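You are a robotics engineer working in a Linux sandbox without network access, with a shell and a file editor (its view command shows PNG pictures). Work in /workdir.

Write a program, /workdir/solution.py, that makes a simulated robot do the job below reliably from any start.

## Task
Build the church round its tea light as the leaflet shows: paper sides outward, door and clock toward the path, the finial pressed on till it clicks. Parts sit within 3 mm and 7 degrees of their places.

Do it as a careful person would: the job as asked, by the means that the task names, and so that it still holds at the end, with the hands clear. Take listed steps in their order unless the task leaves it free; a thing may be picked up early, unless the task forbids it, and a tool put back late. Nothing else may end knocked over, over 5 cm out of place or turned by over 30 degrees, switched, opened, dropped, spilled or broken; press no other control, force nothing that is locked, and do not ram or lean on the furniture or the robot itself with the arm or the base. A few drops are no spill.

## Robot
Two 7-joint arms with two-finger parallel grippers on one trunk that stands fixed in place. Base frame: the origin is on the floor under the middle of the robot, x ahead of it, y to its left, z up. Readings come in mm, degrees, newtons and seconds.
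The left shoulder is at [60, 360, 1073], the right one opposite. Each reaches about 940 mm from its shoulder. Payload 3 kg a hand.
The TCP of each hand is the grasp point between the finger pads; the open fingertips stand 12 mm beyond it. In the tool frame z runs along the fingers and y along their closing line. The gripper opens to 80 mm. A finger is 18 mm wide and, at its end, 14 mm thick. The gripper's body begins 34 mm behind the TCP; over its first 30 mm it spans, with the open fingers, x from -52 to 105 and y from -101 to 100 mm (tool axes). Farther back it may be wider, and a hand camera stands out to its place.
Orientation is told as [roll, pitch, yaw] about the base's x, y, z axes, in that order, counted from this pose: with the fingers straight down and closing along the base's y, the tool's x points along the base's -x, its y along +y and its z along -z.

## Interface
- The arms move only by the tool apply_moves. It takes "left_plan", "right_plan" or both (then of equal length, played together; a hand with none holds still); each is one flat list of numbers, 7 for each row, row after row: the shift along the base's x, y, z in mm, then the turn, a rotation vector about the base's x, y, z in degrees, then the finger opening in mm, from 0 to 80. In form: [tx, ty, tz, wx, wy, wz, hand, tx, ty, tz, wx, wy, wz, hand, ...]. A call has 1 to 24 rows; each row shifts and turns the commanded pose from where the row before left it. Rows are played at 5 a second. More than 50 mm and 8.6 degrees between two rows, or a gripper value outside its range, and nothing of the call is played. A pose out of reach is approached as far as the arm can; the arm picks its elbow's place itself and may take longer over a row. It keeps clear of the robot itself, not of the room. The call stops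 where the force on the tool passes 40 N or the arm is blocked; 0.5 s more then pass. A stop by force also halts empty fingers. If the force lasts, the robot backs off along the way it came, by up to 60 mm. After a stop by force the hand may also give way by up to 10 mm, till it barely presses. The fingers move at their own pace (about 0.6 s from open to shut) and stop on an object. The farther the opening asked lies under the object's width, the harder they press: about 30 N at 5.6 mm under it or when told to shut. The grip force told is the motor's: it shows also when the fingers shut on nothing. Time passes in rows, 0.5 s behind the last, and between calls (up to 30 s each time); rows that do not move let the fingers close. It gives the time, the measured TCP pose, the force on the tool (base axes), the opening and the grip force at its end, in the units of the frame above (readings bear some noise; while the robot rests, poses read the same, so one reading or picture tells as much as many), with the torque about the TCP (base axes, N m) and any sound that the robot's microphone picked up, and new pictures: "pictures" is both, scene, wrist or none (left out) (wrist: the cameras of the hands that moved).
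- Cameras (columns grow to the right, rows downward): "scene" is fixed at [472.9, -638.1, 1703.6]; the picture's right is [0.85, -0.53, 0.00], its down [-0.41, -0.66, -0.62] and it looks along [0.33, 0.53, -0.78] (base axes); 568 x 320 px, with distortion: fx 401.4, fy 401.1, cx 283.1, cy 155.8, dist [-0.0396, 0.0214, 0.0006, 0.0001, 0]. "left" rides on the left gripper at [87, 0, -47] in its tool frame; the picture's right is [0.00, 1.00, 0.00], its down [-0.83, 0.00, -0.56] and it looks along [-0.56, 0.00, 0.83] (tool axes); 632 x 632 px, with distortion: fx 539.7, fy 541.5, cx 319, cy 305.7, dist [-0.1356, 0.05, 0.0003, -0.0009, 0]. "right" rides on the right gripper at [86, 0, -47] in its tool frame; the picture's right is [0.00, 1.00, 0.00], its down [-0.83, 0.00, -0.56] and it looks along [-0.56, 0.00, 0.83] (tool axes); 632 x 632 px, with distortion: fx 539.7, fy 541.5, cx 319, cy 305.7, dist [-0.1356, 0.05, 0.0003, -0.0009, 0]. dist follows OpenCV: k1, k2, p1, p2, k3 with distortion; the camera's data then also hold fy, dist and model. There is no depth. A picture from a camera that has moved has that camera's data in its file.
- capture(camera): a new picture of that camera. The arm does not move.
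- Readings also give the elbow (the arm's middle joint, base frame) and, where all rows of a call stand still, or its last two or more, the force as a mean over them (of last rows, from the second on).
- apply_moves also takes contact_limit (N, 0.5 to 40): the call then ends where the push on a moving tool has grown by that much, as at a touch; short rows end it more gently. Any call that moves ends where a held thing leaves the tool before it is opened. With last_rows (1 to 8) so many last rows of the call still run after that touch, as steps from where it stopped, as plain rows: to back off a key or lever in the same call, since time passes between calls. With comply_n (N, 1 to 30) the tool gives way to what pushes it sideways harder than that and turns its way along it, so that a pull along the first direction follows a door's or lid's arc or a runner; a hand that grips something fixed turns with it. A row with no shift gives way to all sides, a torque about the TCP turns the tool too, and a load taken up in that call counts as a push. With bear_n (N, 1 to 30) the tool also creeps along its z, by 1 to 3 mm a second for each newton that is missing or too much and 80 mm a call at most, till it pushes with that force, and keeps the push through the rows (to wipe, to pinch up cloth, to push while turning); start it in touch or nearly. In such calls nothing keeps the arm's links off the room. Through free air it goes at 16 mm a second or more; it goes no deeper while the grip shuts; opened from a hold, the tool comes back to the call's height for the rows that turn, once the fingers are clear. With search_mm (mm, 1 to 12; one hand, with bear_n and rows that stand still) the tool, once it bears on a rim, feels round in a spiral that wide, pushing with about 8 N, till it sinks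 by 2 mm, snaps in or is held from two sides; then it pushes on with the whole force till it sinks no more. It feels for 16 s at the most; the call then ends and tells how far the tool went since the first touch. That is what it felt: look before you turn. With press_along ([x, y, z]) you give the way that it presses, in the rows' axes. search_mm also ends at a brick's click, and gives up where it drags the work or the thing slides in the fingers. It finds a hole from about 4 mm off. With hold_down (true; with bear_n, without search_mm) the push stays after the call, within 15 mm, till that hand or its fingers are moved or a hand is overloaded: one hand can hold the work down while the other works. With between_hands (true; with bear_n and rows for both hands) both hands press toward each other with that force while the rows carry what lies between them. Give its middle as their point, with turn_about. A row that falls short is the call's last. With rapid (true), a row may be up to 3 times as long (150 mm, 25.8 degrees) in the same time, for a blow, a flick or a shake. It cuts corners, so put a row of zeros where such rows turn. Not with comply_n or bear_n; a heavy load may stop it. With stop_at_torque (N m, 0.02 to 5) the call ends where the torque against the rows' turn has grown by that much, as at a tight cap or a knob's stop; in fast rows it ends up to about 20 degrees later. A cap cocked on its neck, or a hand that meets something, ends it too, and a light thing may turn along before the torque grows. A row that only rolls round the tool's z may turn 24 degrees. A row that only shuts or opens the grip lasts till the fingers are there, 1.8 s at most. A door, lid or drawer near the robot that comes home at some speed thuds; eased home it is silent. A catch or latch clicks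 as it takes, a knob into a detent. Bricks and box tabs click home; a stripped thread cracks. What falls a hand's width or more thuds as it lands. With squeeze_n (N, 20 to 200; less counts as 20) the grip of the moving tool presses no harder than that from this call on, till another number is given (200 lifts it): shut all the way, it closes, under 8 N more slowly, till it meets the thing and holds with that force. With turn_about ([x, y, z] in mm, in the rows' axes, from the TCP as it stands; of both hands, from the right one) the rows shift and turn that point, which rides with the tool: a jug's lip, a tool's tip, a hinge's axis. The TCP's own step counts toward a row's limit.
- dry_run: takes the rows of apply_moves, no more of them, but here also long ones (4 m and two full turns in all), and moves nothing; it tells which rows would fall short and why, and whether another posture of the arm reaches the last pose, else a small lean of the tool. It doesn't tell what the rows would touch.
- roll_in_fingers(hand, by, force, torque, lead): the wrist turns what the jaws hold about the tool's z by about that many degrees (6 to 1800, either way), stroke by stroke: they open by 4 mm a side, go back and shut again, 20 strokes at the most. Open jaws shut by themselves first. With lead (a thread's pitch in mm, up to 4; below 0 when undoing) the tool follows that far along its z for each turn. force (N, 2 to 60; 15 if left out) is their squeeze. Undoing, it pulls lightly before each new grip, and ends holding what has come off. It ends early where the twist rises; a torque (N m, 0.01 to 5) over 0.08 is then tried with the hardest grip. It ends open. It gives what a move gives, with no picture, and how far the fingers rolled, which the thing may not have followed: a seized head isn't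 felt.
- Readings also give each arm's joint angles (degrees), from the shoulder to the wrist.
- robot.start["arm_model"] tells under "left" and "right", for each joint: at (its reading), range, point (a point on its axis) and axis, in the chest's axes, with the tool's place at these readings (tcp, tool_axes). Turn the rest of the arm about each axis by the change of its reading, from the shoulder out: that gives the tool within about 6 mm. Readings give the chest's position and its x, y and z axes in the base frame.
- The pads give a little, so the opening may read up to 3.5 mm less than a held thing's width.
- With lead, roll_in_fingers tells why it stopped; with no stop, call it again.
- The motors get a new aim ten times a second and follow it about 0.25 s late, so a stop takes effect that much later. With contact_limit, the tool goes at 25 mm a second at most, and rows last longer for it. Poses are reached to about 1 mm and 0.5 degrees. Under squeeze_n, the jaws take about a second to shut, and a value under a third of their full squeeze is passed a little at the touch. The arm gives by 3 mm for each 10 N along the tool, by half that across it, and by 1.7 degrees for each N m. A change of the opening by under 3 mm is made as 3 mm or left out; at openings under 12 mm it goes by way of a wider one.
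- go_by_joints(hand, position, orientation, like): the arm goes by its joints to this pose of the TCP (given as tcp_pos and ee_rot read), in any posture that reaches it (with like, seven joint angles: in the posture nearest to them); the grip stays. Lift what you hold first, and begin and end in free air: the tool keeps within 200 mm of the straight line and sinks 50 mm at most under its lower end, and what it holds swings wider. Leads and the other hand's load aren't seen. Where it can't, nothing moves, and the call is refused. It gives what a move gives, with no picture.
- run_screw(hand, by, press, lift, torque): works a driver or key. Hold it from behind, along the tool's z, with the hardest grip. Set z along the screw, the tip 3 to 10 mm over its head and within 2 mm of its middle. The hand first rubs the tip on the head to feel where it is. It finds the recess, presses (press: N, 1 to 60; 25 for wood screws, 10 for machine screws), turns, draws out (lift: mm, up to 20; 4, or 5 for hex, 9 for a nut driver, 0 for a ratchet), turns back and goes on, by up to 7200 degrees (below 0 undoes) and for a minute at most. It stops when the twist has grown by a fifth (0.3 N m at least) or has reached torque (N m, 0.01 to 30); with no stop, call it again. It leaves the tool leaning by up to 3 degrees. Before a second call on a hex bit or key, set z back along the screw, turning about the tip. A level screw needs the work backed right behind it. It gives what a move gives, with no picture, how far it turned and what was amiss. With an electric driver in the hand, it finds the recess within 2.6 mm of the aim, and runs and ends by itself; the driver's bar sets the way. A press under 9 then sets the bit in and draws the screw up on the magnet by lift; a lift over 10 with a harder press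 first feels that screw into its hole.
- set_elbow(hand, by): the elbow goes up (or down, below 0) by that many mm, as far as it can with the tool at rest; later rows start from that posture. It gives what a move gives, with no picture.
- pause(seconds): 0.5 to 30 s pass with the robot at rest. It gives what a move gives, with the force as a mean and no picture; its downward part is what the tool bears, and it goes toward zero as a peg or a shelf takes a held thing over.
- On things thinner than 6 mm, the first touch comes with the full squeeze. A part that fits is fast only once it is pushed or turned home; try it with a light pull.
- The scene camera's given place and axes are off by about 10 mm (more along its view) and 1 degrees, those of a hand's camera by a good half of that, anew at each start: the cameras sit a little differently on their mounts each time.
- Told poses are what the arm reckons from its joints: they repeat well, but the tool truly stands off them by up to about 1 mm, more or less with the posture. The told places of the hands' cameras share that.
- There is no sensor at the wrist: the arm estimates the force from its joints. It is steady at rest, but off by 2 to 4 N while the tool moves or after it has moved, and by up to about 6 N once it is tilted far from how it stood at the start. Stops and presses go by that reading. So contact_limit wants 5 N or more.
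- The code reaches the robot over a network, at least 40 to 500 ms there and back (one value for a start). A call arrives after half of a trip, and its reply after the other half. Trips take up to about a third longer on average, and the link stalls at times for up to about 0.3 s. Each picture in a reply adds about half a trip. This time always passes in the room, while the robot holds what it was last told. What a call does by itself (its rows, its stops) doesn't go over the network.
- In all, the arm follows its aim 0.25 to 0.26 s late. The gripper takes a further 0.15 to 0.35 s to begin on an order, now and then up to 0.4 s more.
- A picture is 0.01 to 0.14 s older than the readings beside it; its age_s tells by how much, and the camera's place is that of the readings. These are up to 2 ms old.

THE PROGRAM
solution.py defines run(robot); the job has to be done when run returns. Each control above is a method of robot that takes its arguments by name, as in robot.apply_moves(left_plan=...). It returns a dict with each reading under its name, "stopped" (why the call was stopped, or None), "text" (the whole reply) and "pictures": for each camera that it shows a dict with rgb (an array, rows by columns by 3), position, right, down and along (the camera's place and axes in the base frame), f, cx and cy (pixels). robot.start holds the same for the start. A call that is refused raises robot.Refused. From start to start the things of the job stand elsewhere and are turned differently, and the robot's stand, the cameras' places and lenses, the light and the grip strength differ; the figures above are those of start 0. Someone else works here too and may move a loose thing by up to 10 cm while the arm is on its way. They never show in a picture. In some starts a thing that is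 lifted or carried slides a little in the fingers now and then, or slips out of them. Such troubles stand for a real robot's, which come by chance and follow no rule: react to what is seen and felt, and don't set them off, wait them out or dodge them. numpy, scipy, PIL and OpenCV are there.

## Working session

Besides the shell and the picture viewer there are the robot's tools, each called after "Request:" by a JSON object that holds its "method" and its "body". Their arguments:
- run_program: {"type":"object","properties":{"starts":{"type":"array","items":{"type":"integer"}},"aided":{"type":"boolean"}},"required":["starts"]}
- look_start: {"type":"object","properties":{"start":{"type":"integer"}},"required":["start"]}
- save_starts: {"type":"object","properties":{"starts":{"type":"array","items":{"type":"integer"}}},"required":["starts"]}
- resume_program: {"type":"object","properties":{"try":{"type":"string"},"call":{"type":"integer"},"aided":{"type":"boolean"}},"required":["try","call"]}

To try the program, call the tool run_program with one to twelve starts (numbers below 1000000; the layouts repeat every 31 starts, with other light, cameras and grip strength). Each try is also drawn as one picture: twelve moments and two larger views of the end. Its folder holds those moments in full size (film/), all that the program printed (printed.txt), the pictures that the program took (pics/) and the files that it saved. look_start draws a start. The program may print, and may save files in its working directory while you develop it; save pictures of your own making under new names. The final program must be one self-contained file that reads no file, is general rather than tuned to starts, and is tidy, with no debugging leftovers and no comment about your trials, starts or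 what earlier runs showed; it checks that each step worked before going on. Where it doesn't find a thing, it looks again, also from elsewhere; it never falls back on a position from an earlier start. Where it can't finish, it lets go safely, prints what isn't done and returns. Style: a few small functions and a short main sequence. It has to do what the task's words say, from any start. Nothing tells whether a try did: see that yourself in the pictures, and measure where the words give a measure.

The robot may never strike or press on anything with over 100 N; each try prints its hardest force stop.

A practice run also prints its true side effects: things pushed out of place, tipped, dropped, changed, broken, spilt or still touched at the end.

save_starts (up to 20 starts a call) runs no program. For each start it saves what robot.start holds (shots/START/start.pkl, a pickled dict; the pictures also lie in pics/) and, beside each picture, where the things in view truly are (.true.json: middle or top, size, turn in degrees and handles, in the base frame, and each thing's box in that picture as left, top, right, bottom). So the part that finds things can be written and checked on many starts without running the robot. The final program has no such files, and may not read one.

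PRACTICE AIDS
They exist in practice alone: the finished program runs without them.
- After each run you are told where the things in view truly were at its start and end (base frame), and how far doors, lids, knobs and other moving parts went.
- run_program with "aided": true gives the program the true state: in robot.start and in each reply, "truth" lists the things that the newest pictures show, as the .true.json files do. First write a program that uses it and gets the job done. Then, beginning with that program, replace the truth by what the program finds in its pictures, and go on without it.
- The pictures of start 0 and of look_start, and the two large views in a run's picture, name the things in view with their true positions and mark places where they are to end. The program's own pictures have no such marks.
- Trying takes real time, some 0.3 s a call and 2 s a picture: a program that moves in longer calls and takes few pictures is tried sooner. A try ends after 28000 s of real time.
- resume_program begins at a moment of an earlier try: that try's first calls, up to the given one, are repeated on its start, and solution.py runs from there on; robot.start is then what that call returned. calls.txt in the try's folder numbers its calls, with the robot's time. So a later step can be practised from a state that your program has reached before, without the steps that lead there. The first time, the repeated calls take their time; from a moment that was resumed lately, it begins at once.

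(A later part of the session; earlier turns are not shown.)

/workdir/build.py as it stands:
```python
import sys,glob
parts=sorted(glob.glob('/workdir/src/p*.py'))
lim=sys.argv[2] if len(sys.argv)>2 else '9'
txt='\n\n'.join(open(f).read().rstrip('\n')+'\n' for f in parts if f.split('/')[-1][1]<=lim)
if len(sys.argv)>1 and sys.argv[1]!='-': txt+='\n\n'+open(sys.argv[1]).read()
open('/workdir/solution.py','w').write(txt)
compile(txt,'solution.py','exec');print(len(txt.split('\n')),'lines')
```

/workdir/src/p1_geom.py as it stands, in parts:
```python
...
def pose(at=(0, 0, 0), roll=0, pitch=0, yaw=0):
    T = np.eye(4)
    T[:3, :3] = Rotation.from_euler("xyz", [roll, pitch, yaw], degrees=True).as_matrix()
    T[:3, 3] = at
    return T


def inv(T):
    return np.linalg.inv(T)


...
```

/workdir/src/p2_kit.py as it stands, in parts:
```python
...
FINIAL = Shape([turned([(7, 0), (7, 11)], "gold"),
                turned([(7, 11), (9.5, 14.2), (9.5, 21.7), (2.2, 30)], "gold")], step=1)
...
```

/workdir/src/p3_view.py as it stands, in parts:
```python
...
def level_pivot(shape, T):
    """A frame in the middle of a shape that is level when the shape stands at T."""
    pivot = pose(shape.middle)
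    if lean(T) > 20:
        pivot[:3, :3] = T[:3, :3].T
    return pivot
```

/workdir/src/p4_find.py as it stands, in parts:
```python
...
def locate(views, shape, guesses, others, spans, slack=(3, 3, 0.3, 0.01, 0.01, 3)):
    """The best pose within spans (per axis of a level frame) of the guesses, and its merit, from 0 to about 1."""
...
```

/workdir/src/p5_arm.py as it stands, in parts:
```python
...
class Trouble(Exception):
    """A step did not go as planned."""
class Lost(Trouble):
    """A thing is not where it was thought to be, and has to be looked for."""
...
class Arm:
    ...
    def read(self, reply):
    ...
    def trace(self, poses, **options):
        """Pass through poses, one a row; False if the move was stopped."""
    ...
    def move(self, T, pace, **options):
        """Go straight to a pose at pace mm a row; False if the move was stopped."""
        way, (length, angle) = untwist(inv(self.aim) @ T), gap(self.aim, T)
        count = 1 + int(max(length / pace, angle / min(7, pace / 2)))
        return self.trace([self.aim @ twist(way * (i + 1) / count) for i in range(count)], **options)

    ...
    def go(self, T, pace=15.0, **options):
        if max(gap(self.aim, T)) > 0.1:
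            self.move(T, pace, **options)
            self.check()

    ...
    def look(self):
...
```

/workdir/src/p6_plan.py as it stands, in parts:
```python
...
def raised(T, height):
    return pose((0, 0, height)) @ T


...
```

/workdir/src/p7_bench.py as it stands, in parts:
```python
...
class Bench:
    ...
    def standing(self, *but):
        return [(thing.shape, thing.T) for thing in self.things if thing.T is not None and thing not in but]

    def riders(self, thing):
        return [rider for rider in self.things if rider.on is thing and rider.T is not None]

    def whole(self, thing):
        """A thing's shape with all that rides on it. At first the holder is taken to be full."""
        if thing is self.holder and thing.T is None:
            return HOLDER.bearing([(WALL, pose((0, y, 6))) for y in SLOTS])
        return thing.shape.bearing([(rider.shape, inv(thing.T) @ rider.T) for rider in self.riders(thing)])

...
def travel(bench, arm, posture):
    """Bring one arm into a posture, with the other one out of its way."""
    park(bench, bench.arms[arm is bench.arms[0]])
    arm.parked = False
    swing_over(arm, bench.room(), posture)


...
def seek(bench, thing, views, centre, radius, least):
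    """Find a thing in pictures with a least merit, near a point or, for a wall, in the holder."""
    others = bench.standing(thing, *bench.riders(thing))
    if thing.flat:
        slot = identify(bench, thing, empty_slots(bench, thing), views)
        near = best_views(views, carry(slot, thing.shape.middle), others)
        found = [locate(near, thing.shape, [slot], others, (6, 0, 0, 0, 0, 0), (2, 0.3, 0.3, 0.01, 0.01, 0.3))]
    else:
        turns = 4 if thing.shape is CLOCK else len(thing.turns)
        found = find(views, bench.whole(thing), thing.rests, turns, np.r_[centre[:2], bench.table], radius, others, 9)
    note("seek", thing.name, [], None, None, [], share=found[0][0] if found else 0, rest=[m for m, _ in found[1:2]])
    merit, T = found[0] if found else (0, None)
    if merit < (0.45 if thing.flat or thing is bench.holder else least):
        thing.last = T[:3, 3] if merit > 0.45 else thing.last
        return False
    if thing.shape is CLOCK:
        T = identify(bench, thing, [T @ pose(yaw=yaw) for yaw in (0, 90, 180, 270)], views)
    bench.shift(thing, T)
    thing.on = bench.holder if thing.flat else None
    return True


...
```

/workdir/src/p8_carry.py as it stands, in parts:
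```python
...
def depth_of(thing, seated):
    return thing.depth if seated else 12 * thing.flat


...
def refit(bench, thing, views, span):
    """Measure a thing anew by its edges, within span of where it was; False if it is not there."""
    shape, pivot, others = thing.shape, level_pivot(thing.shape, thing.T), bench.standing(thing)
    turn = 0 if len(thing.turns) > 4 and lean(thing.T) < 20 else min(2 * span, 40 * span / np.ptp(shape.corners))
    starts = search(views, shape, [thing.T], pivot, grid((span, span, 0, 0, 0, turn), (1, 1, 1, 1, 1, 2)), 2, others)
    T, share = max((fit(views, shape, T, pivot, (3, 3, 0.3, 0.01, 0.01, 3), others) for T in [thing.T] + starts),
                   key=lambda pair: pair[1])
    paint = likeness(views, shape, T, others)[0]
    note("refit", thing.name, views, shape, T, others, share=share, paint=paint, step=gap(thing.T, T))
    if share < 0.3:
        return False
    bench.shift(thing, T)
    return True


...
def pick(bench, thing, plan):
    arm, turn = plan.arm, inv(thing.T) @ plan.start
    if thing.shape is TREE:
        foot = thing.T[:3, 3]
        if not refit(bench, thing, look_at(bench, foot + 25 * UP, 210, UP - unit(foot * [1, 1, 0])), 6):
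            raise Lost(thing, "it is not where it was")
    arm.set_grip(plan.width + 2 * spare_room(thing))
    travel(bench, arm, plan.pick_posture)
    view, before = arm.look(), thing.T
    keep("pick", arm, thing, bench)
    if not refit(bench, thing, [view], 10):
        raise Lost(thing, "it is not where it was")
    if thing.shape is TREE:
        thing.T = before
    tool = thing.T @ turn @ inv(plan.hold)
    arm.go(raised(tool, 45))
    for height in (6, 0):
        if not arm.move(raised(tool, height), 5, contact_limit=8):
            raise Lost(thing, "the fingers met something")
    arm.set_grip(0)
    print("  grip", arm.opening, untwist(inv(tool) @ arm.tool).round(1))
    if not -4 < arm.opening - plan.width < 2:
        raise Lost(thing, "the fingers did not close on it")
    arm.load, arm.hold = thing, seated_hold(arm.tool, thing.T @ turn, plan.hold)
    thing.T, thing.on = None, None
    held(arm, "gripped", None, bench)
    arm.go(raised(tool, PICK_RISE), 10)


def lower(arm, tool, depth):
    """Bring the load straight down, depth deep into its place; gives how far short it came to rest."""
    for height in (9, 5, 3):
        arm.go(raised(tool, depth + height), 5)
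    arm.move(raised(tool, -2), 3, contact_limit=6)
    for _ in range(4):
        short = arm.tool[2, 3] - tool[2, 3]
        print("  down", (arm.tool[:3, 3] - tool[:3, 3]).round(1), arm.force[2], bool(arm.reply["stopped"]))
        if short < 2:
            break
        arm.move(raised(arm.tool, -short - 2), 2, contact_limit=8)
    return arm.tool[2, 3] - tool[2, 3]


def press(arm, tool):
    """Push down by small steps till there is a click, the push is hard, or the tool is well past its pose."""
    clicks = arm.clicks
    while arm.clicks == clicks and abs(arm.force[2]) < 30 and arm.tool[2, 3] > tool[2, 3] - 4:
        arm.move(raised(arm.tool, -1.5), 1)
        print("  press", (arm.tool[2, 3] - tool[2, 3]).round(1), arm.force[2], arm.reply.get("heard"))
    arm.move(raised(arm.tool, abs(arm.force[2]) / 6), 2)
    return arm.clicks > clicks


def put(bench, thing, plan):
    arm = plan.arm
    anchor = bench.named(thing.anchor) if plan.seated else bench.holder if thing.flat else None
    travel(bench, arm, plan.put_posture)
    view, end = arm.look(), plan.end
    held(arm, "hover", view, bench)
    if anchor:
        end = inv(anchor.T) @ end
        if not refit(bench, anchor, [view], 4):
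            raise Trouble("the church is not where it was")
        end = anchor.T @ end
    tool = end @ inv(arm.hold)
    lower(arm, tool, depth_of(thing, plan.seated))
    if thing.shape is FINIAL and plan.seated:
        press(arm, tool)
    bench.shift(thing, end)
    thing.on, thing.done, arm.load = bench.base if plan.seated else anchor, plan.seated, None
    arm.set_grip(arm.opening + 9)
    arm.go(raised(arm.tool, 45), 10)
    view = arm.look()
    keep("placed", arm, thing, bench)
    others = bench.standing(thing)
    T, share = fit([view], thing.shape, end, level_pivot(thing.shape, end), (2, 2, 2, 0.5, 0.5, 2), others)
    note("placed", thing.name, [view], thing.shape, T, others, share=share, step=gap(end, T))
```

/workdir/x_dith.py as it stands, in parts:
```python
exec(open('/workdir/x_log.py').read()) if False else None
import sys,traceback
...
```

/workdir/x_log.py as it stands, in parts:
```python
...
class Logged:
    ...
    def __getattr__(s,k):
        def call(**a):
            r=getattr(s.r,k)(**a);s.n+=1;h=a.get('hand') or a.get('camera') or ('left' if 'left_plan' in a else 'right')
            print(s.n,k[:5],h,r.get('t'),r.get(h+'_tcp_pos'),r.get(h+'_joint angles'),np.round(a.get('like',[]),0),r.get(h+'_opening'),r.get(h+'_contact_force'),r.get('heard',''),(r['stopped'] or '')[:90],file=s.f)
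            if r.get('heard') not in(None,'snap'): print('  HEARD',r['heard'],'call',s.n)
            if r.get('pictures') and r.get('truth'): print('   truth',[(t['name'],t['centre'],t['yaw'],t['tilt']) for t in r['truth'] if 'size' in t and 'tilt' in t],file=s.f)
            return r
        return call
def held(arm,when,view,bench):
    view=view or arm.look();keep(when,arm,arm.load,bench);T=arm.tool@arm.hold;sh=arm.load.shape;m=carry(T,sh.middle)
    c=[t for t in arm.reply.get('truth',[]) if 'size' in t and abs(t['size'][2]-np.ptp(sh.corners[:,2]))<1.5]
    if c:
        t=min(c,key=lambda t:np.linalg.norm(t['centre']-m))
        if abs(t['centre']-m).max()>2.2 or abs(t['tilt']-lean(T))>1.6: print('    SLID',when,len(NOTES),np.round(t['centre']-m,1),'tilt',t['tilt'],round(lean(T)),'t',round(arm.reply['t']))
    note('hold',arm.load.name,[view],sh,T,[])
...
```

View /workdir/my/a.png

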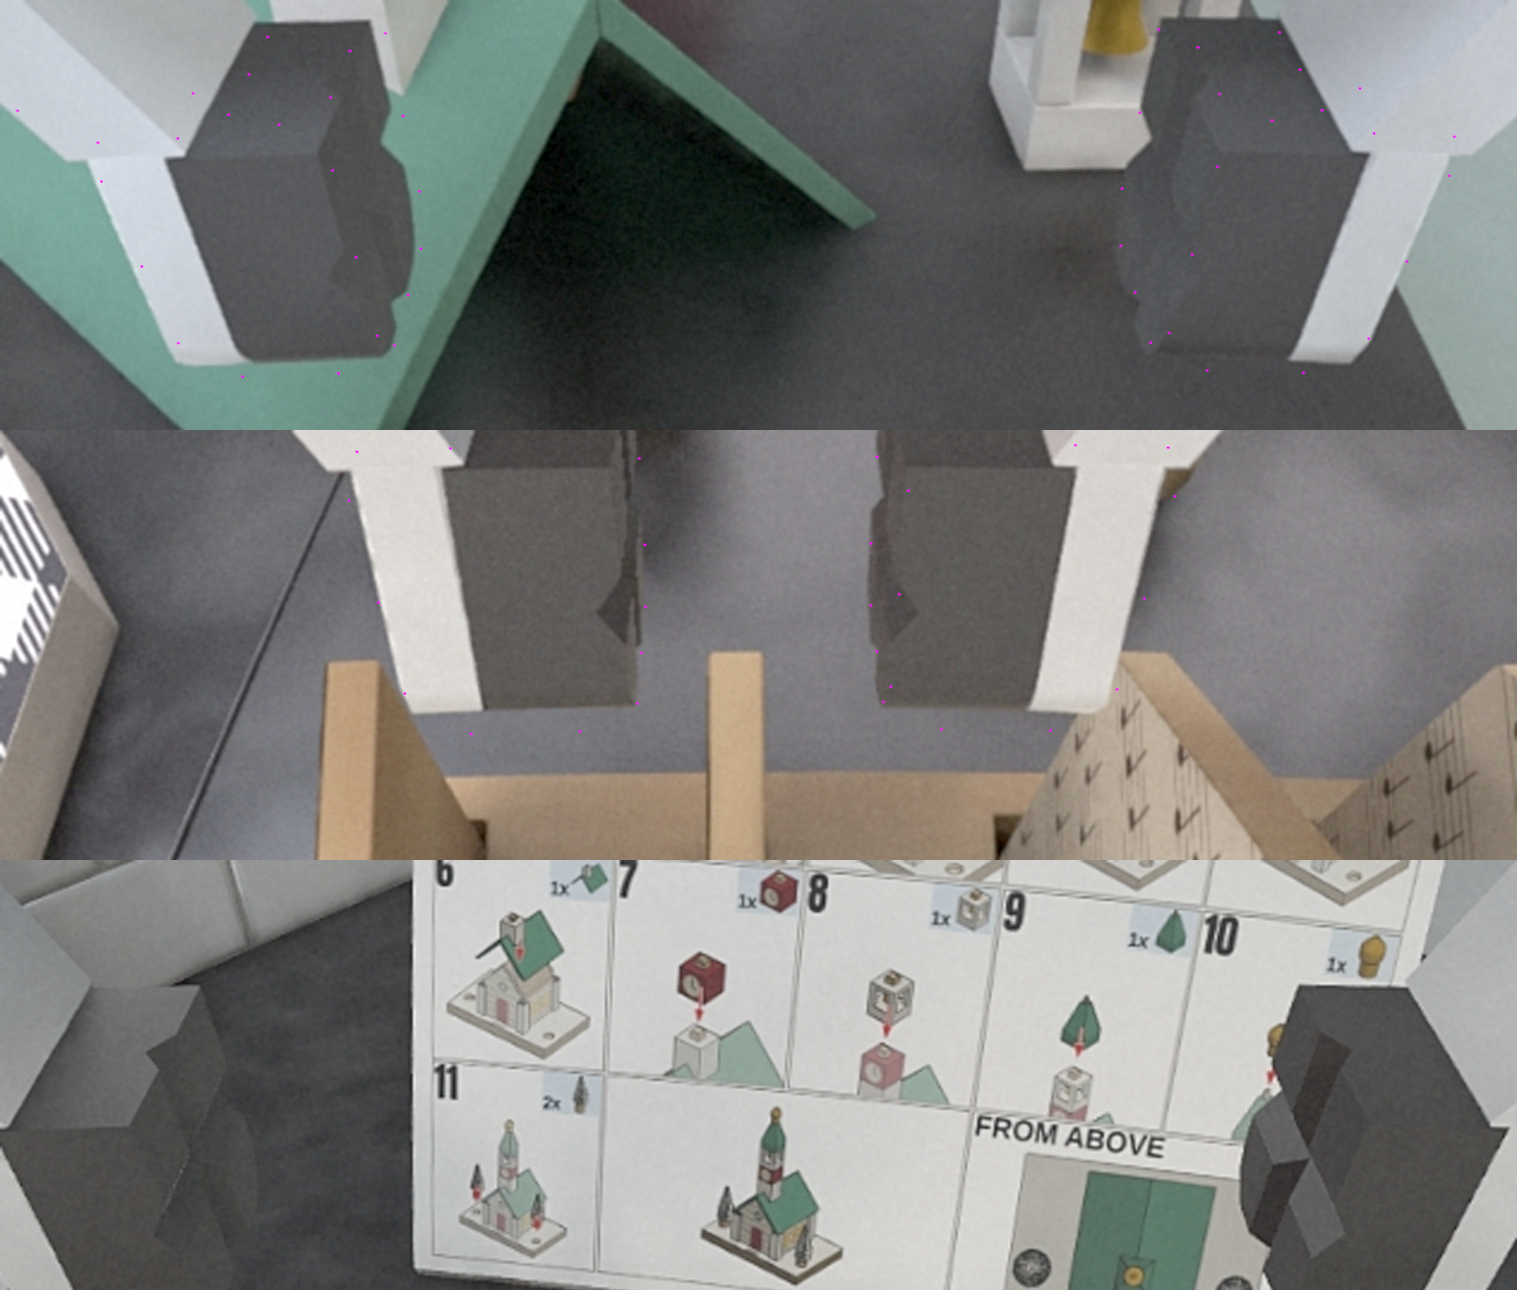

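```bash
cd /workdir && python3 - <<'EOF'
p='src/p8_carry.py';s=open(p).read()
s=s.replace('''    shape, pivot, others = thing.shape, level_pivot(thing.shape, thing.T), bench.standing(thing)
''','''    shape, pivot, others = thing.shape, level_pivot(thing.shape, thing.T), bench.standing(thing)
    if thing is bench.holder:
        shape, others = bench.whole(thing), bench.standing(thing, *bench.riders(thing))
''')
s=s.replace('''    if not refit(bench, thing, [view], 10):
        raise Lost(thing, "it is not where it was")
''','''    if not refit(bench, thing.on or thing, [view], 10):
        raise Lost(thing, "it is not where it was")
''')
old=s[s.index("def lower(arm"):s.index("def press(")]
s=s.replace(old,'''def lower(arm, tool, depth, sway=None):
    """Bring the load down, depth deep into its place, swaying at the mouth; gives how far short it came to rest."""
    for height in (9, 5, 3):
        arm.go(raised(tool, depth + height), 5)
    if sway is not None:
        heights = np.linspace(3, -3.5, 49)[1:]
        swings = np.sin(np.arange(1, 49) * np.pi / 4) * np.clip(heights / 2 + 1.75, 0, 1)
        arm.trace([pose(sway * swing) @ raised(tool, depth + h) for h, swing in zip(heights, swings)], contact_limit=10)
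    arm.move(raised(tool, -2), 3, contact_limit=6)
    for _ in range(3):
        short = arm.tool[2, 3] - tool[2, 3]
        print("  down", (arm.tool[:3, 3] - tool[:3, 3]).round(1), arm.force[2], bool(arm.reply["stopped"]))
        if short < 2 or (sway is not None and short > depth - 6):
            break
        arm.move(raised(arm.tool, -short - 2), 2, contact_limit=8)
    return arm.tool[2, 3] - tool[2, 3]


''')
old=s[s.index("    travel(bench, arm, plan.put_posture)"):s.index("    if thing.shape is FINIAL and plan.seated")]
s=s.replace(old,'''    travel(bench, arm, plan.put_posture)
    end, depth = plan.end, depth_of(thing, plan.seated)
    for attempt in range(4):
        view = arm.look()
        held(arm, "hover", view, bench)
        if anchor:
            end = inv(anchor.T) @ end
            if not refit(bench, anchor, [view], 4):
                raise Trouble("the church is not where it was")
            end = anchor.T @ end
        tool = end @ inv(arm.hold)
        if lower(arm, tool, depth, (2.5 + attempt) * end[:3, 0] if thing.flat else None) < (9 if thing.shape is FINIAL else 3):
            break
        arm.go(raised(arm.tool, tool[2, 3] + depth + 15 - arm.tool[2, 3]), 5)
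    else:
        raise Trouble("it does not go in")
''')
open(p,'w').write(s)
p='src/p7_bench.py';s=open(p).read()
s=s.replace('''        found = [locate(near, thing.shape, [slot], others, (6, 0, 0, 0, 0, 0), (2, 0.3, 0.3, 0.01, 0.01, 0.3))]
''','''        merit, T = locate(near, thing.shape, [slot], others, (4, 0, 0, 0, 0, 0), (2, 0.3, 0.3, 0.01, 0.01, 0.3))
        along = (inv(slot) @ T)[0, 3]
        found = [(merit, slot @ pose((along if abs(along) > 2 else 0, 0, 0)))]
''')
open(p,'w').write(s)
p='x_log.py';s=open(p).read()
s=s.replace('''            return r
''','''            if r.get('pictures') and r.get('truth'):
                tcp=np.array(r[h+'_tcp_pos']) if h!='scene' else np.zeros(3)
                for t in r['truth']:
                    if 'size' not in t or 'centre' not in t or t['name'] in('window wall','snowy tree'): continue
                    c=np.array(t['centre']);o=s.seen.get(t['name']);inhand=np.linalg.norm(c-tcp)<70 and r[h+'_grip_force']>8
                    if o is not None and not inhand and np.linalg.norm(o-c)>7: print('  MOVED',t['name'],o,c,'tilt',t.get('tilt'),'call',s.n)
                    s.seen[t['name']]=None if inhand else c
            return r
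''')
open(p,'w').write(s)
EOF
python3 build.py x_log.py
```

```text
1436 lines
```

Request:
{"method": "run_program", "body": {"starts": [62,64,65,66,67,68,69,70,71,72], "aided": true}}

```text
start 62: the program ran to its end; ended at 320 s after 140 calls; force stops 0; side effects: church side l is still touched; picture: runs/018_start62/film.png
truly, at the start (base frame, mm): church base middle [652.0, -32.0, 951.0], turned -90.0 degrees; battery tea light middle [562.0, -196.0, 928.0], turned 26.0 degrees; window wall middle [598.0, 233.0, 949.0], turned -115.0 degrees; window wall middle [636.0, 215.0, 949.0], turned -115.0 degrees; red door gable middle [674.0, 197.0, 975.0], turned -115.0 degrees; blue window gable middle [712.0, 180.0, 975.0], turned -115.0 degrees; church roof middle [705.0, -244.0, 955.0], turned -90.0 degrees; clock block middle [767.0, -363.0, 929.0], turned 34.0 degrees; belfry middle [632.0, -359.0, 934.0], turned 50.0 degrees; spire middle [896.0, -335.0, 941.0], turned -126.0 degrees; snowy tree middle [682.0, 354.0, 957.0], turned 13.0 degrees; snowy tree middle [753.0, 300.0, 957.0], turned 166.0 degrees; finial middle [818.0, -332.0, 919.0], turned -25.0 degrees; wall holder middle [655.0, 206.0, 919.0], turned -115.0 degrees; house ornament middle [551.0, 354.0, 919.0], turned -40.0 degrees; glitter tin middle [620.0, 422.0, 919.0], turned -45.0 degrees
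truly, at the end (base frame, mm): church base middle [652.0, -31.0, 951.0], turned -90.0 degrees; battery tea light middle [651.0, -31.0, 941.0], turned -106.0 degrees; window wall middle [649.0, 17.0, 1040.0], turned -180.0 degrees; window wall middle [652.0, -79.0, 963.0], turned 0.0 degrees; red door gable middle [674.0, 197.0, 975.0], turned -115.0 degrees; blue window gable middle [712.0, 180.0, 975.0], turned -115.0 degrees; church roof middle [705.0, -244.0, 955.0], turned -90.0 degrees; clock block middle [767.0, -363.0, 929.0], turned 34.0 degrees; belfry middle [632.0, -359.0, 934.0], turned 50.0 degrees; spire middle [896.0, -335.0, 941.0], turned -126.0 degrees; snowy tree middle [682.0, 354.0, 957.0], turned 13.0 degrees; snowy tree middle [753.0, 300.0, 957.0], turned 166.0 degrees; finial middle [818.0, -332.0, 919.0], turned -25.0 degrees; wall holder middle [655.0, 206.0, 919.0], turned -115.0 degrees; house ornament middle [551.0, 354.0, 919.0], turned -40.0 degrees; leaflet middle [1005.0, -51.0, 1043.0], turned -84.0 degrees
truly, parts that move: red mailer front wall turns from 90 (shut) to 0 (open) degrees: 0 at the start, 0 to 0 on the way, 0 at the end; red mailer right front ear turns from 90 (shut) to 0 (open) degrees: -0 at the start, -0 to -0 on the way, -0 at the end; red mailer right outer wall turns from 90 (shut) to 0 (open) degrees: -0 at the start, -0 to -0 on the way, -0 at the end; red mailer right lid wing turns from 90 (shut) to 0 (open) degrees: 0 at the start, 0 to 0 on the way, 0 at the end

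start 64: the program ran to its end; ended at 5686 s after 5915 calls; force stops 0; side effects: none; picture: runs/018_start64/film.png
truly, at the start (base frame, mm): church base middle [652.0, -32.0, 951.0], turned -90.0 degrees; battery tea light middle [707.0, -376.0, 928.0], turned 99.0 degrees; window wall middle [593.0, 177.0, 949.0], turned -93.0 degrees; window wall middle [635.0, 175.0, 949.0], turned -93.0 degrees; red door gable middle [677.0, 173.0, 975.0], turned -93.0 degrees; blue window gable middle [719.0, 171.0, 975.0], turned -93.0 degrees; church roof middle [748.0, -209.0, 955.0], turned -71.0 degrees; clock block middle [559.0, -210.0, 929.0], turned -61.0 degrees; belfry middle [575.0, -285.0, 934.0], turned 117.0 degrees; spire middle [660.0, -320.0, 941.0], turned 104.0 degrees; snowy tree middle [796.0, 113.0, 957.0], turned -48.0 degrees; snowy tree middle [755.0, 278.0, 957.0], turned -147.0 degrees; finial middle [816.0, -359.0, 919.0], turned -12.0 degrees; wall holder middle [656.0, 174.0, 919.0], turned -93.0 degrees; house ornament middle [552.0, 354.0, 919.0], turned -40.0 degrees
truly, at the end (base frame, mm): church base middle [651.0, -32.0, 951.0], turned -90.0 degrees; window wall middle [651.0, 16.0, 963.0], turned -180.0 degrees; window wall middle [651.0, -80.0, 963.0], turned 0.0 degrees; church roof middle [649.0, -33.0, 1040.0], turned -90.0 degrees; clock block middle [624.0, -33.0, 1097.0], turned -90.0 degrees; belfry middle [624.0, -33.0, 1132.0], turned 0.0 degrees; spire middle [623.0, -34.0, 1179.0], turned -180.0 degrees; snowy tree middle [621.0, 66.0, 970.0], turned -108.0 degrees; snowy tree middle [621.0, -130.0, 970.0], turned -86.0 degrees; finial middle [623.0, -34.0, 1219.0], turned -29.0 degrees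; red mailer front wall middle [325.0, 558.0, 911.0], turned to 0.0 degrees (shut 90.0, open 0.0); red mailer right front ear middle [410.0, 475.0, 911.0], turned to -0.0 degrees (shut 90.0, open 0.0); red mailer middle [387.0, 620.0, 911.0], turned -45.0 degrees; red mailer right outer wall middle [480.0, 526.0, 911.0], turned to -0.0 degrees (shut 90.0, open 0.0); red mailer left front ear middle [242.0, 643.0, 911.0], turned to -0.0 degrees (shut 90.0, open 0.0); red mailer right wall top middle [507.0, 500.0, 911.0], turned to 0.0 degrees (shut 90.0, open 0.0)
truly, parts that move: red mailer right inner wall turns from 90 (shut) to 0 (open) degrees: 0 at the start, 0 to 0 on the way, 0 at the end; red mailer front wall turns from 90 (shut) to 0 (open) degrees: 0 at the start, 0 to 0 on the way, 0 at the end; red mailer right front ear turns from 90 (shut) to 0 (open) degrees: -0 at the start, -0 to -0 on the way, -0 at the end; red mailer right outer wall turns from 90 (shut) to 0 (open) degrees: -0 at the start, -0 to -0 on the way, -0 at the end; red mailer left front ear turns from 90 (shut) to 0 (open) degrees: -0 at the start, -0 to -0 on the way, -0 at the end; red mailer right wall top turns from 90 (shut) to 0 (open) degrees: 0 at the start, 0 to 0 on the way, 0 at the end

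start 65: the program ran to its end; ended at 3735 s after 3984 calls; force stops 0; side effects: church tree1 is still touched; picture: runs/018_start65/film.png
truly, at the start (base frame, mm): church base middle [652.0, -32.0, 951.0], turned -90.0 degrees; battery tea light middle [743.0, -458.0, 928.0], turned 88.0 degrees; window wall middle [591.0, 185.0, 949.0], turned -90.0 degrees; window wall middle [633.0, 185.0, 949.0], turned -90.0 degrees; red door gable middle [675.0, 185.0, 975.0], turned -90.0 degrees; blue window gable middle [717.0, 185.0, 975.0], turned -90.0 degrees; church roof middle [728.0, -244.0, 955.0], turned -81.0 degrees; clock block middle [587.0, -275.0, 929.0], turned -82.0 degrees; belfry middle [595.0, -345.0, 934.0], turned -95.0 degrees; spire middle [820.0, -399.0, 941.0], turned 42.0 degrees; snowy tree middle [785.0, 382.0, 957.0], turned 137.0 degrees; snowy tree middle [791.0, 114.0, 957.0], turned -77.0 degrees; finial middle [662.0, -444.0, 919.0], turned -178.0 degrees; red mailer middle [387.0, 620.0, 911.0], turned -45.0 degrees; red mailer right outer wall middle [480.0, 526.0, 911.0], turned to -0.0 degrees (shut 90.0, open 0.0); red mailer right front ear middle [410.0, 475.0, 911.0], turned to -0.0 degrees (shut 90.0, open 0.0)
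truly, at the end (base frame, mm): church base middle [636.0, -33.0, 951.0], turned -90.0 degrees; window wall middle [636.0, 15.0, 963.0], turned -180.0 degrees; church roof middle [635.0, -34.0, 1041.0], turned -90.0 degrees; clock block middle [609.0, -34.0, 1097.0], turned -91.0 degrees; belfry middle [705.0, -344.0, 927.0], turned -141.0 degrees; spire middle [755.0, 35.0, 922.0], turned -2.0 degrees; snowy tree middle [785.0, 382.0, 957.0], turned 137.0 degrees; snowy tree middle [624.0, -130.0, 993.0], turned 88.0 degrees; finial middle [763.0, 238.0, 919.0], turned 132.0 degrees; wall holder middle [654.0, 185.0, 919.0], turned -90.0 degrees; leaflet middle [1025.0, -17.0, 1043.0], turned -100.0 degrees
truly, parts that move: red mailer right outer wall turns from 90 (shut) to 0 (open) degrees: -0 at the start, -0 to -0 on the way, -0 at the end; red mailer right front ear turns from 90 (shut) to 0 (open) degrees: -0 at the start, -0 to -0 on the way, -0 at the end; red mailer front wall turns from 90 (shut) to 0 (open) degrees: 0 at the start, 0 to 0 on the way, 0 at the end; red mailer right inner wall turns from 90 (shut) to 0 (open) degrees: 0 at the start, 0 to 0 on the way, 0 at the end; red mailer right wall top turns from 90 (shut) to 0 (open) degrees: 0 at the start, 0 to 0 on the way, 0 at the end

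start 66: the program ran to its end; ended at 346 s after 142 calls; force stops 0; side effects: church side l is still touched; picture: runs/018_start66/film.png
truly, at the start (base frame, mm): church base middle [652.0, -32.0, 951.0], turned -90.0 degrees; battery tea light middle [582.0, -202.0, 928.0], turned -49.0 degrees; window wall middle [643.0, 187.0, 949.0], turned -108.0 degrees; window wall middle [683.0, 174.0, 949.0], turned -108.0 degrees; red door gable middle [723.0, 161.0, 975.0], turned -108.0 degrees; blue window gable middle [763.0, 149.0, 975.0], turned -108.0 degrees; church roof middle [718.0, -230.0, 955.0], turned -99.0 degrees; clock block middle [587.0, -302.0, 929.0], turned -80.0 degrees; belfry middle [662.0, -355.0, 934.0], turned -83.0 degrees; spire middle [880.0, -378.0, 941.0], turned -8.0 degrees; snowy tree middle [667.0, 355.0, 957.0], turned -79.0 degrees; snowy tree middle [891.0, 266.0, 957.0], turned -152.0 degrees; finial middle [726.0, -422.0, 919.0], turned 10.0 degrees; red mailer middle [387.0, 620.0, 911.0], turned -45.0 degrees; red mailer right outer wall middle [480.0, 526.0, 911.0], turned to -0.0 degrees (shut 90.0, open 0.0); red mailer front wall middle [325.0, 558.0, 911.0], turned to 0.0 degrees (shut 90.0, open 0.0)
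truly, at the end (base frame, mm): church base middle [654.0, -31.0, 951.0], turned -91.0 degrees; battery tea light middle [654.0, -30.0, 941.0], turned -168.0 degrees; window wall middle [657.0, 18.0, 1041.0], turned 179.0 degrees; window wall middle [654.0, -79.0, 963.0], turned -1.0 degrees; red door gable middle [723.0, 161.0, 975.0], turned -108.0 degrees; blue window gable middle [763.0, 149.0, 975.0], turned -108.0 degrees; church roof middle [718.0, -230.0, 955.0], turned -99.0 degrees; clock block middle [587.0, -302.0, 929.0], turned -80.0 degrees; belfry middle [662.0, -355.0, 934.0], turned -83.0 degrees; spire middle [880.0, -378.0, 941.0], turned -8.0 degrees; snowy tree middle [667.0, 355.0, 957.0], turned -79.0 degrees; snowy tree middle [891.0, 266.0, 957.0], turned -152.0 degrees; finial middle [726.0, -422.0, 919.0], turned 10.0 degrees; wall holder middle [703.0, 168.0, 919.0], turned -108.0 degrees; leaflet middle [992.0, -34.0, 1043.0], turned -88.0 degrees; house ornament middle [552.0, 354.0, 919.0], turned -40.0 degrees
truly, parts that move: red mailer right outer wall turns from 90 (shut) to 0 (open) degrees: -0 at the start, -0 to -0 on the way, -0 at the end; red mailer front wall turns from 90 (shut) to 0 (open) degrees: 0 at the start, 0 to 0 on the way, 0 at the end; red mailer right front ear turns from 90 (shut) to 0 (open) degrees: -0 at the start, -0 to -0 on the way, -0 at the end; red mailer right inner wall turns from 90 (shut) to 0 (open) degrees: 0 at the start, 0 to 0 on the way, 0 at the end; red mailer right wall top turns from 90 (shut) to 0 (open) degrees: 0 at the start, 0 to 0 on the way, 0 at the end

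start 67: the program ran to its end; ended at 3127 s after 3431 calls; force stops 0; side effects: none; picture: runs/018_start67/film.png
truly, at the start (base frame, mm): church base middle [652.0, -32.0, 951.0], turned -90.0 degrees; battery tea light middle [561.0, -189.0, 928.0], turned 66.0 degrees; window wall middle [592.0, 180.0, 949.0], turned -83.0 degrees; window wall middle [633.0, 185.0, 949.0], turned -83.0 degrees; red door gable middle [675.0, 190.0, 975.0], turned -83.0 degrees; blue window gable middle [717.0, 195.0, 975.0], turned -83.0 degrees; church roof middle [780.0, -270.0, 955.0], turned 27.0 degrees; clock block middle [611.0, -252.0, 929.0], turned -55.0 degrees; belfry middle [663.0, -340.0, 934.0], turned 85.0 degrees; spire middle [870.0, -414.0, 941.0], turned 7.0 degrees; snowy tree middle [835.0, 270.0, 957.0], turned -42.0 degrees; snowy tree middle [754.0, 313.0, 957.0], turned 164.0 degrees; finial middle [728.0, -411.0, 919.0], turned 50.0 degrees; red mailer middle [387.0, 620.0, 911.0], turned -45.0 degrees; red mailer right outer wall middle [480.0, 526.0, 911.0], turned to -0.0 degrees (shut 90.0, open 0.0); red mailer right front ear middle [410.0, 475.0, 911.0], turned to -0.0 degrees (shut 90.0, open 0.0)
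truly, at the end (base frame, mm): church base middle [652.0, -33.0, 951.0], turned -90.0 degrees; window wall middle [652.0, 15.0, 963.0], turned -180.0 degrees; red door gable middle [601.0, -34.0, 989.0], turned -90.0 degrees; church roof middle [654.0, -34.0, 1040.0], turned -90.0 degrees; clock block middle [629.0, -34.0, 1097.0], turned -90.0 degrees; belfry middle [630.0, -35.0, 1132.0], turned 90.0 degrees; spire middle [630.0, -35.0, 1179.0], turned 0.0 degrees; snowy tree middle [622.0, -132.0, 970.0], turned 17.0 degrees; snowy tree middle [622.0, 64.0, 970.0], turned 59.0 degrees; finial middle [630.0, -35.0, 1218.0], turned -58.0 degrees; red mailer right inner wall middle [533.0, 474.0, 911.0], turned to 0.0 degrees (shut 90.0, open 0.0)
truly, parts that move: red mailer right outer wall turns from 90 (shut) to 0 (open) degrees: -0 at the start, -0 to -0 on the way, -0 at the end; red mailer right front ear turns from 90 (shut) to 0 (open) degrees: -0 at the start, -0 to -0 on the way, -0 at the end; red mailer front wall turns from 90 (shut) to 0 (open) degrees: 0 at the start, 0 to 0 on the way, 0 at the end; red mailer right inner wall turns from 90 (shut) to 0 (open) degrees: 0 at the start, 0 to 0 on the way, 0 at the end

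start 68: the program ran to its end; ended at 5621 s after 5889 calls; force stops 0; side effects: church tree1 is still touched; picture: runs/018_start68/film.png
truly, at the start (base frame, mm): church base middle [652.0, -32.0, 951.0], turned -90.0 degrees; battery tea light middle [900.0, -295.0, 928.0], turned -150.0 degrees; window wall middle [646.0, 192.0, 949.0], turned -97.0 degrees; window wall middle [687.0, 187.0, 949.0], turned -97.0 degrees; red door gable middle [729.0, 181.0, 975.0], turned -97.0 degrees; blue window gable middle [771.0, 176.0, 975.0], turned -97.0 degrees; church roof middle [716.0, -270.0, 955.0], turned -126.0 degrees; clock block middle [587.0, -275.0, 929.0], turned -82.0 degrees; belfry middle [578.0, -357.0, 934.0], turned -90.0 degrees; spire middle [651.0, -376.0, 941.0], turned -78.0 degrees; snowy tree middle [854.0, 234.0, 957.0], turned -166.0 degrees; snowy tree middle [788.0, 297.0, 957.0], turned 53.0 degrees; finial middle [801.0, -427.0, 919.0], turned 68.0 degrees; wall holder middle [708.0, 184.0, 919.0], turned -97.0 degrees; house ornament middle [552.0, 354.0, 919.0], turned -40.0 degrees; glitter tin middle [620.0, 422.0, 919.0], turned -45.0 degrees
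truly, at the end (base frame, mm): church base middle [636.0, -31.0, 951.0], turned -90.0 degrees; window wall middle [636.0, -79.0, 963.0], turned 0.0 degrees; red door gable middle [584.0, -30.0, 989.0], turned -90.0 degrees; church roof middle [635.0, -30.0, 1040.0], turned -90.0 degrees; clock block middle [609.0, -30.0, 1097.0], turned -90.0 degrees; belfry middle [609.0, -29.0, 1132.0], turned -90.0 degrees; spire middle [609.0, -30.0, 1179.0], turned 90.0 degrees; snowy tree middle [854.0, 234.0, 957.0], turned -166.0 degrees; snowy tree middle [622.0, -128.0, 993.0], turned 108.0 degrees; finial middle [609.0, -30.0, 1219.0], turned -32.0 degrees; wall holder middle [708.0, 184.0, 919.0], turned -97.0 degrees; leaflet middle [1018.0, 1.0, 1043.0], turned -93.0 degrees
truly, parts that move: red mailer front wall turns from 90 (shut) to 0 (open) degrees: 0 at the start, 0 to 0 on the way, 0 at the end; red mailer right front ear turns from 90 (shut) to 0 (open) degrees: -0 at the start, -0 to -0 on the way, -0 at the end; red mailer right inner wall turns from 90 (shut) to 0 (open) degrees: 0 at the start, 0 to 0 on the way, 0 at the end

start 69: the program ran to its end; ended at 364 s after 155 calls; force stops 0; side effects: church side l is still touched; picture: runs/018_start69/film.png
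truly, at the start (base frame, mm): church base middle [652.0, -32.0, 951.0], turned -90.0 degrees; battery tea light middle [587.0, -204.0, 928.0], turned -45.0 degrees; window wall middle [618.0, 196.0, 949.0], turned -75.0 degrees; window wall middle [659.0, 207.0, 949.0], turned -75.0 degrees; red door gable middle [699.0, 218.0, 975.0], turned -75.0 degrees; blue window gable middle [740.0, 229.0, 975.0], turned -75.0 degrees; church roof middle [705.0, -244.0, 955.0], turned -90.0 degrees; clock block middle [584.0, -307.0, 929.0], turned 31.0 degrees; belfry middle [874.0, -322.0, 934.0], turned 111.0 degrees; spire middle [673.0, -394.0, 941.0], turned -67.0 degrees; snowy tree middle [868.0, 304.0, 957.0], turned 39.0 degrees; snowy tree middle [790.0, 379.0, 957.0], turned 80.0 degrees; finial middle [752.0, -452.0, 919.0], turned -148.0 degrees; wall holder middle [679.0, 213.0, 919.0], turned -75.0 degrees; house ornament middle [551.0, 354.0, 919.0], turned -40.0 degrees
truly, at the end (base frame, mm): church base middle [649.0, -31.0, 951.0], turned -90.0 degrees; battery tea light middle [649.0, -31.0, 941.0], turned -149.0 degrees; window wall middle [642.0, 17.0, 1024.0], turned -180.0 degrees; window wall middle [649.0, -80.0, 963.0], turned 0.0 degrees; red door gable middle [699.0, 218.0, 975.0], turned -75.0 degrees; blue window gable middle [740.0, 229.0, 975.0], turned -75.0 degrees; church roof middle [705.0, -244.0, 955.0], turned -90.0 degrees; clock block middle [584.0, -307.0, 929.0], turned 31.0 degrees; belfry middle [874.0, -322.0, 934.0], turned 111.0 degrees; spire middle [673.0, -394.0, 941.0], turned -67.0 degrees; snowy tree middle [868.0, 304.0, 957.0], turned 39.0 degrees; snowy tree middle [790.0, 379.0, 957.0], turned 80.0 degrees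; finial middle [752.0, -452.0, 919.0], turned -148.0 degrees; wall holder middle [679.0, 213.0, 919.0], turned -75.0 degrees; leaflet middle [975.0, -44.0, 1043.0], turned -82.0 degrees; house ornament middle [551.0, 354.0, 919.0], turned -40.0 degrees
truly, parts that move: red mailer right inner wall turns from 90 (shut) to 0 (open) degrees: 0 at the start, 0 to 0 on the way, 0 at the end; red mailer front wall turns from 90 (shut) to 0 (open) degrees: 0 at the start, 0 to 0 on the way, 0 at the end; red mailer right front ear turns from 90 (shut) to 0 (open) degrees: -0 at the start, -0 to -0 on the way, -0 at the end

start 70: the program ran to its end; ended at 148 s after 58 calls; force stops 0; side effects: none; picture: runs/018_start70/film.png
truly, at the start (base frame, mm): church base middle [723.0, -32.0, 951.0], turned -90.0 degrees; battery tea light middle [648.0, -208.0, 928.0], turned -50.0 degrees; window wall middle [748.0, 192.0, 949.0], turned -79.0 degrees; window wall middle [789.0, 200.0, 949.0], turned -79.0 degrees; red door gable middle [830.0, 208.0, 975.0], turned -79.0 degrees; blue window gable middle [871.0, 216.0, 975.0], turned -79.0 degrees; church roof middle [772.0, -256.0, 955.0], turned -90.0 degrees; clock block middle [657.0, -316.0, 929.0], turned 38.0 degrees; belfry middle [788.0, -418.0, 934.0], turned -118.0 degrees; spire middle [702.0, -391.0, 941.0], turned 47.0 degrees; snowy tree middle [639.0, 262.0, 957.0], turned -145.0 degrees; snowy tree middle [880.0, 412.0, 957.0], turned 119.0 degrees; finial middle [793.0, -495.0, 919.0], turned -60.0 degrees; wall holder middle [809.0, 204.0, 919.0], turned -79.0 degrees; house ornament middle [622.0, 354.0, 919.0], turned -40.0 degrees
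truly, at the end (base frame, mm): church base middle [723.0, -32.0, 951.0], turned -90.0 degrees; battery tea light middle [648.0, -208.0, 928.0], turned -50.0 degrees; window wall middle [748.0, 192.0, 949.0], turned -79.0 degrees; window wall middle [789.0, 200.0, 949.0], turned -79.0 degrees; red door gable middle [830.0, 208.0, 975.0], turned -79.0 degrees; blue window gable middle [871.0, 216.0, 975.0], turned -79.0 degrees; church roof middle [772.0, -256.0, 955.0], turned -90.0 degrees; clock block middle [657.0, -316.0, 929.0], turned 38.0 degrees; belfry middle [788.0, -418.0, 934.0], turned -118.0 degrees; spire middle [702.0, -391.0, 941.0], turned 47.0 degrees; snowy tree middle [639.0, 262.0, 957.0], turned -145.0 degrees; snowy tree middle [880.0, 412.0, 957.0], turned 119.0 degrees; finial middle [793.0, -495.0, 919.0], turned -60.0 degrees; red mailer right outer wall middle [551.0, 527.0, 911.0], turned to -0.0 degrees (shut 90.0, open 0.0)
truly, parts that move: red mailer right inner wall turns from 90 (shut) to 0 (open) degrees: 0 at the start, 0 to 0 on the way, 0 at the end; red mailer right wall top turns from 90 (shut) to 0 (open) degrees: 0 at the start, 0 to 0 on the way, 0 at the end; red mailer right outer wall turns from 90 (shut) to 0 (open) degrees: -0 at the start, -0 to -0 on the way, -0 at the end; red mailer right front ear turns from 90 (shut) to 0 (open) degrees: -0 at the start, -0 to -0 on the way, -0 at the end; red mailer front wall turns from 90 (shut) to 0 (open) degrees: 0 at the start, 0 to 0 on the way, 0 at the end; red mailer left front ear turns from 90 (shut) to 0 (open) degrees: -0 at the start, -0 to -0 on the way, -0 at the end

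start 71: the program ran to its end; ended at 218 s after 94 calls; force stops 0; side effects: church light is still touched; picture: runs/018_start71/film.png
truly, at the start (base frame, mm): church base middle [711.0, -87.0, 951.0], turned -90.0 degrees; battery tea light middle [673.0, -432.0, 928.0], turned -32.0 degrees; window wall middle [633.0, 210.0, 949.0], turned -114.0 degrees; window wall middle [671.0, 193.0, 949.0], turned -114.0 degrees; red door gable middle [709.0, 176.0, 975.0], turned -114.0 degrees; blue window gable middle [748.0, 159.0, 975.0], turned -114.0 degrees; church roof middle [839.0, -320.0, 955.0], turned -48.0 degrees; clock block middle [909.0, -440.0, 929.0], turned -26.0 degrees; belfry middle [647.0, -284.0, 934.0], turned 14.0 degrees; spire middle [698.0, -360.0, 941.0], turned 5.0 degrees; snowy tree middle [854.0, 195.0, 957.0], turned -40.0 degrees; snowy tree middle [820.0, 298.0, 957.0], turned 29.0 degrees; finial middle [592.0, -307.0, 919.0], turned 137.0 degrees; wall holder middle [690.0, 184.0, 919.0], turned -114.0 degrees; house ornament middle [587.0, 318.0, 919.0], turned -40.0 degrees
truly, at the end (base frame, mm): church base middle [711.0, -87.0, 951.0], turned -90.0 degrees; battery tea light middle [713.0, -88.0, 963.0], turned -136.0 degrees; window wall middle [633.0, 210.0, 949.0], turned -114.0 degrees; window wall middle [671.0, 193.0, 949.0], turned -114.0 degrees; red door gable middle [709.0, 176.0, 975.0], turned -114.0 degrees; blue window gable middle [748.0, 159.0, 975.0], turned -114.0 degrees; church roof middle [839.0, -320.0, 955.0], turned -48.0 degrees; clock block middle [909.0, -440.0, 929.0], turned -26.0 degrees; belfry middle [647.0, -284.0, 934.0], turned 14.0 degrees; spire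 middle [698.0, -360.0, 941.0], turned 5.0 degrees; snowy tree middle [854.0, 195.0, 957.0], turned -40.0 degrees; snowy tree middle [820.0, 298.0, 957.0], turned 29.0 degrees; finial middle [592.0, -307.0, 919.0], turned 137.0 degrees; wall holder middle [690.0, 184.0, 919.0], turned -114.0 degrees; leaflet middle [1051.0, -72.0, 1043.0], turned -93.0 degrees; house ornament middle [587.0, 318.0, 919.0], turned -40.0 degrees
truly, parts that move: red mailer right front ear turns from 90 (shut) to 0 (open) degrees: -0 at the start, -0 to -0 on the way, -0 at the end; red mailer front wall turns from 90 (shut) to 0 (open) degrees: 0 at the start, 0 to 0 on the way, 0 at the end; red mailer left front ear turns from 90 (shut) to 0 (open) degrees: -0 at the start, -0 to -0 on the way, -0 at the end

start 72: the program ran to its end; ended at 1779 s after 1383 calls; force stops 0; side effects: church clock on the floor; church belfry on the floor; church tree1 is still touched; picture: runs/018_start72/film.png
truly, at the start (base frame, mm): church base middle [652.0, -32.0, 951.0], turned -90.0 degrees; battery tea light middle [568.0, -200.0, 928.0], turned -75.0 degrees; window wall middle [677.0, 170.0, 949.0], turned -64.0 degrees; window wall middle [715.0, 188.0, 949.0], turned -64.0 degrees; red door gable middle [753.0, 207.0, 975.0], turned -64.0 degrees; blue window gable middle [790.0, 225.0, 975.0], turned -64.0 degrees; church roof middle [742.0, -223.0, 955.0], turned -73.0 degrees; clock block middle [843.0, -433.0, 929.0], turned -59.0 degrees; belfry middle [639.0, -315.0, 934.0], turned -156.0 degrees; spire middle [862.0, -349.0, 941.0], turned -43.0 degrees; snowy tree middle [639.0, 302.0, 957.0], turned 86.0 degrees; snowy tree middle [789.0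, 388.0, 957.0], turned -77.0 degrees; finial middle [572.0, -288.0, 919.0], turned -101.0 degrees; wall holder middle [734.0, 197.0, 919.0], turned -64.0 degrees; house ornament middle [552.0, 354.0, 919.0], turned -40.0 degrees; glitter tin middle [620.0, 422.0, 919.0], turned -45.0 degrees
truly, at the end (base frame, mm): church base middle [649.0, -32.0, 951.0], turned -90.0 degrees; window wall middle [648.0, -80.0, 963.0], turned 0.0 degrees; church roof middle [649.0, -31.0, 1041.0], turned -90.0 degrees; belfry middle [255.0, 331.0, 17.0], turned -75.0 degrees; spire middle [37.0, 201.0, 58.0], turned -114.0 degrees; snowy tree middle [639.0, 302.0, 957.0], turned 86.0 degrees; snowy tree middle [618.0, -130.0, 984.0], turned -16.0 degrees; wall holder middle [734.0, 197.0, 919.0], turned -64.0 degrees; leaflet middle [1044.0, -25.0, 1043.0], turned -72.0 degrees
truly, parts that move: red mailer right inner wall turns from 90 (shut) to 0 (open) degrees: 0 at the start, 0 to 0 on the way, 0 at the end; red mailer front wall turns from 90 (shut) to 0 (open) degrees: 0 at the start, 0 to 0 on the way, 0 at the end; red mailer right front ear turns from 90 (shut) to 0 (open) degrees: -0 at the start, -0 to -0 on the way, -0 at the end; red mailer right wall top turns from 90 (shut) to 0 (open) degrees: 0 at the start, 0 to 0 on the way, 0 at the end
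```

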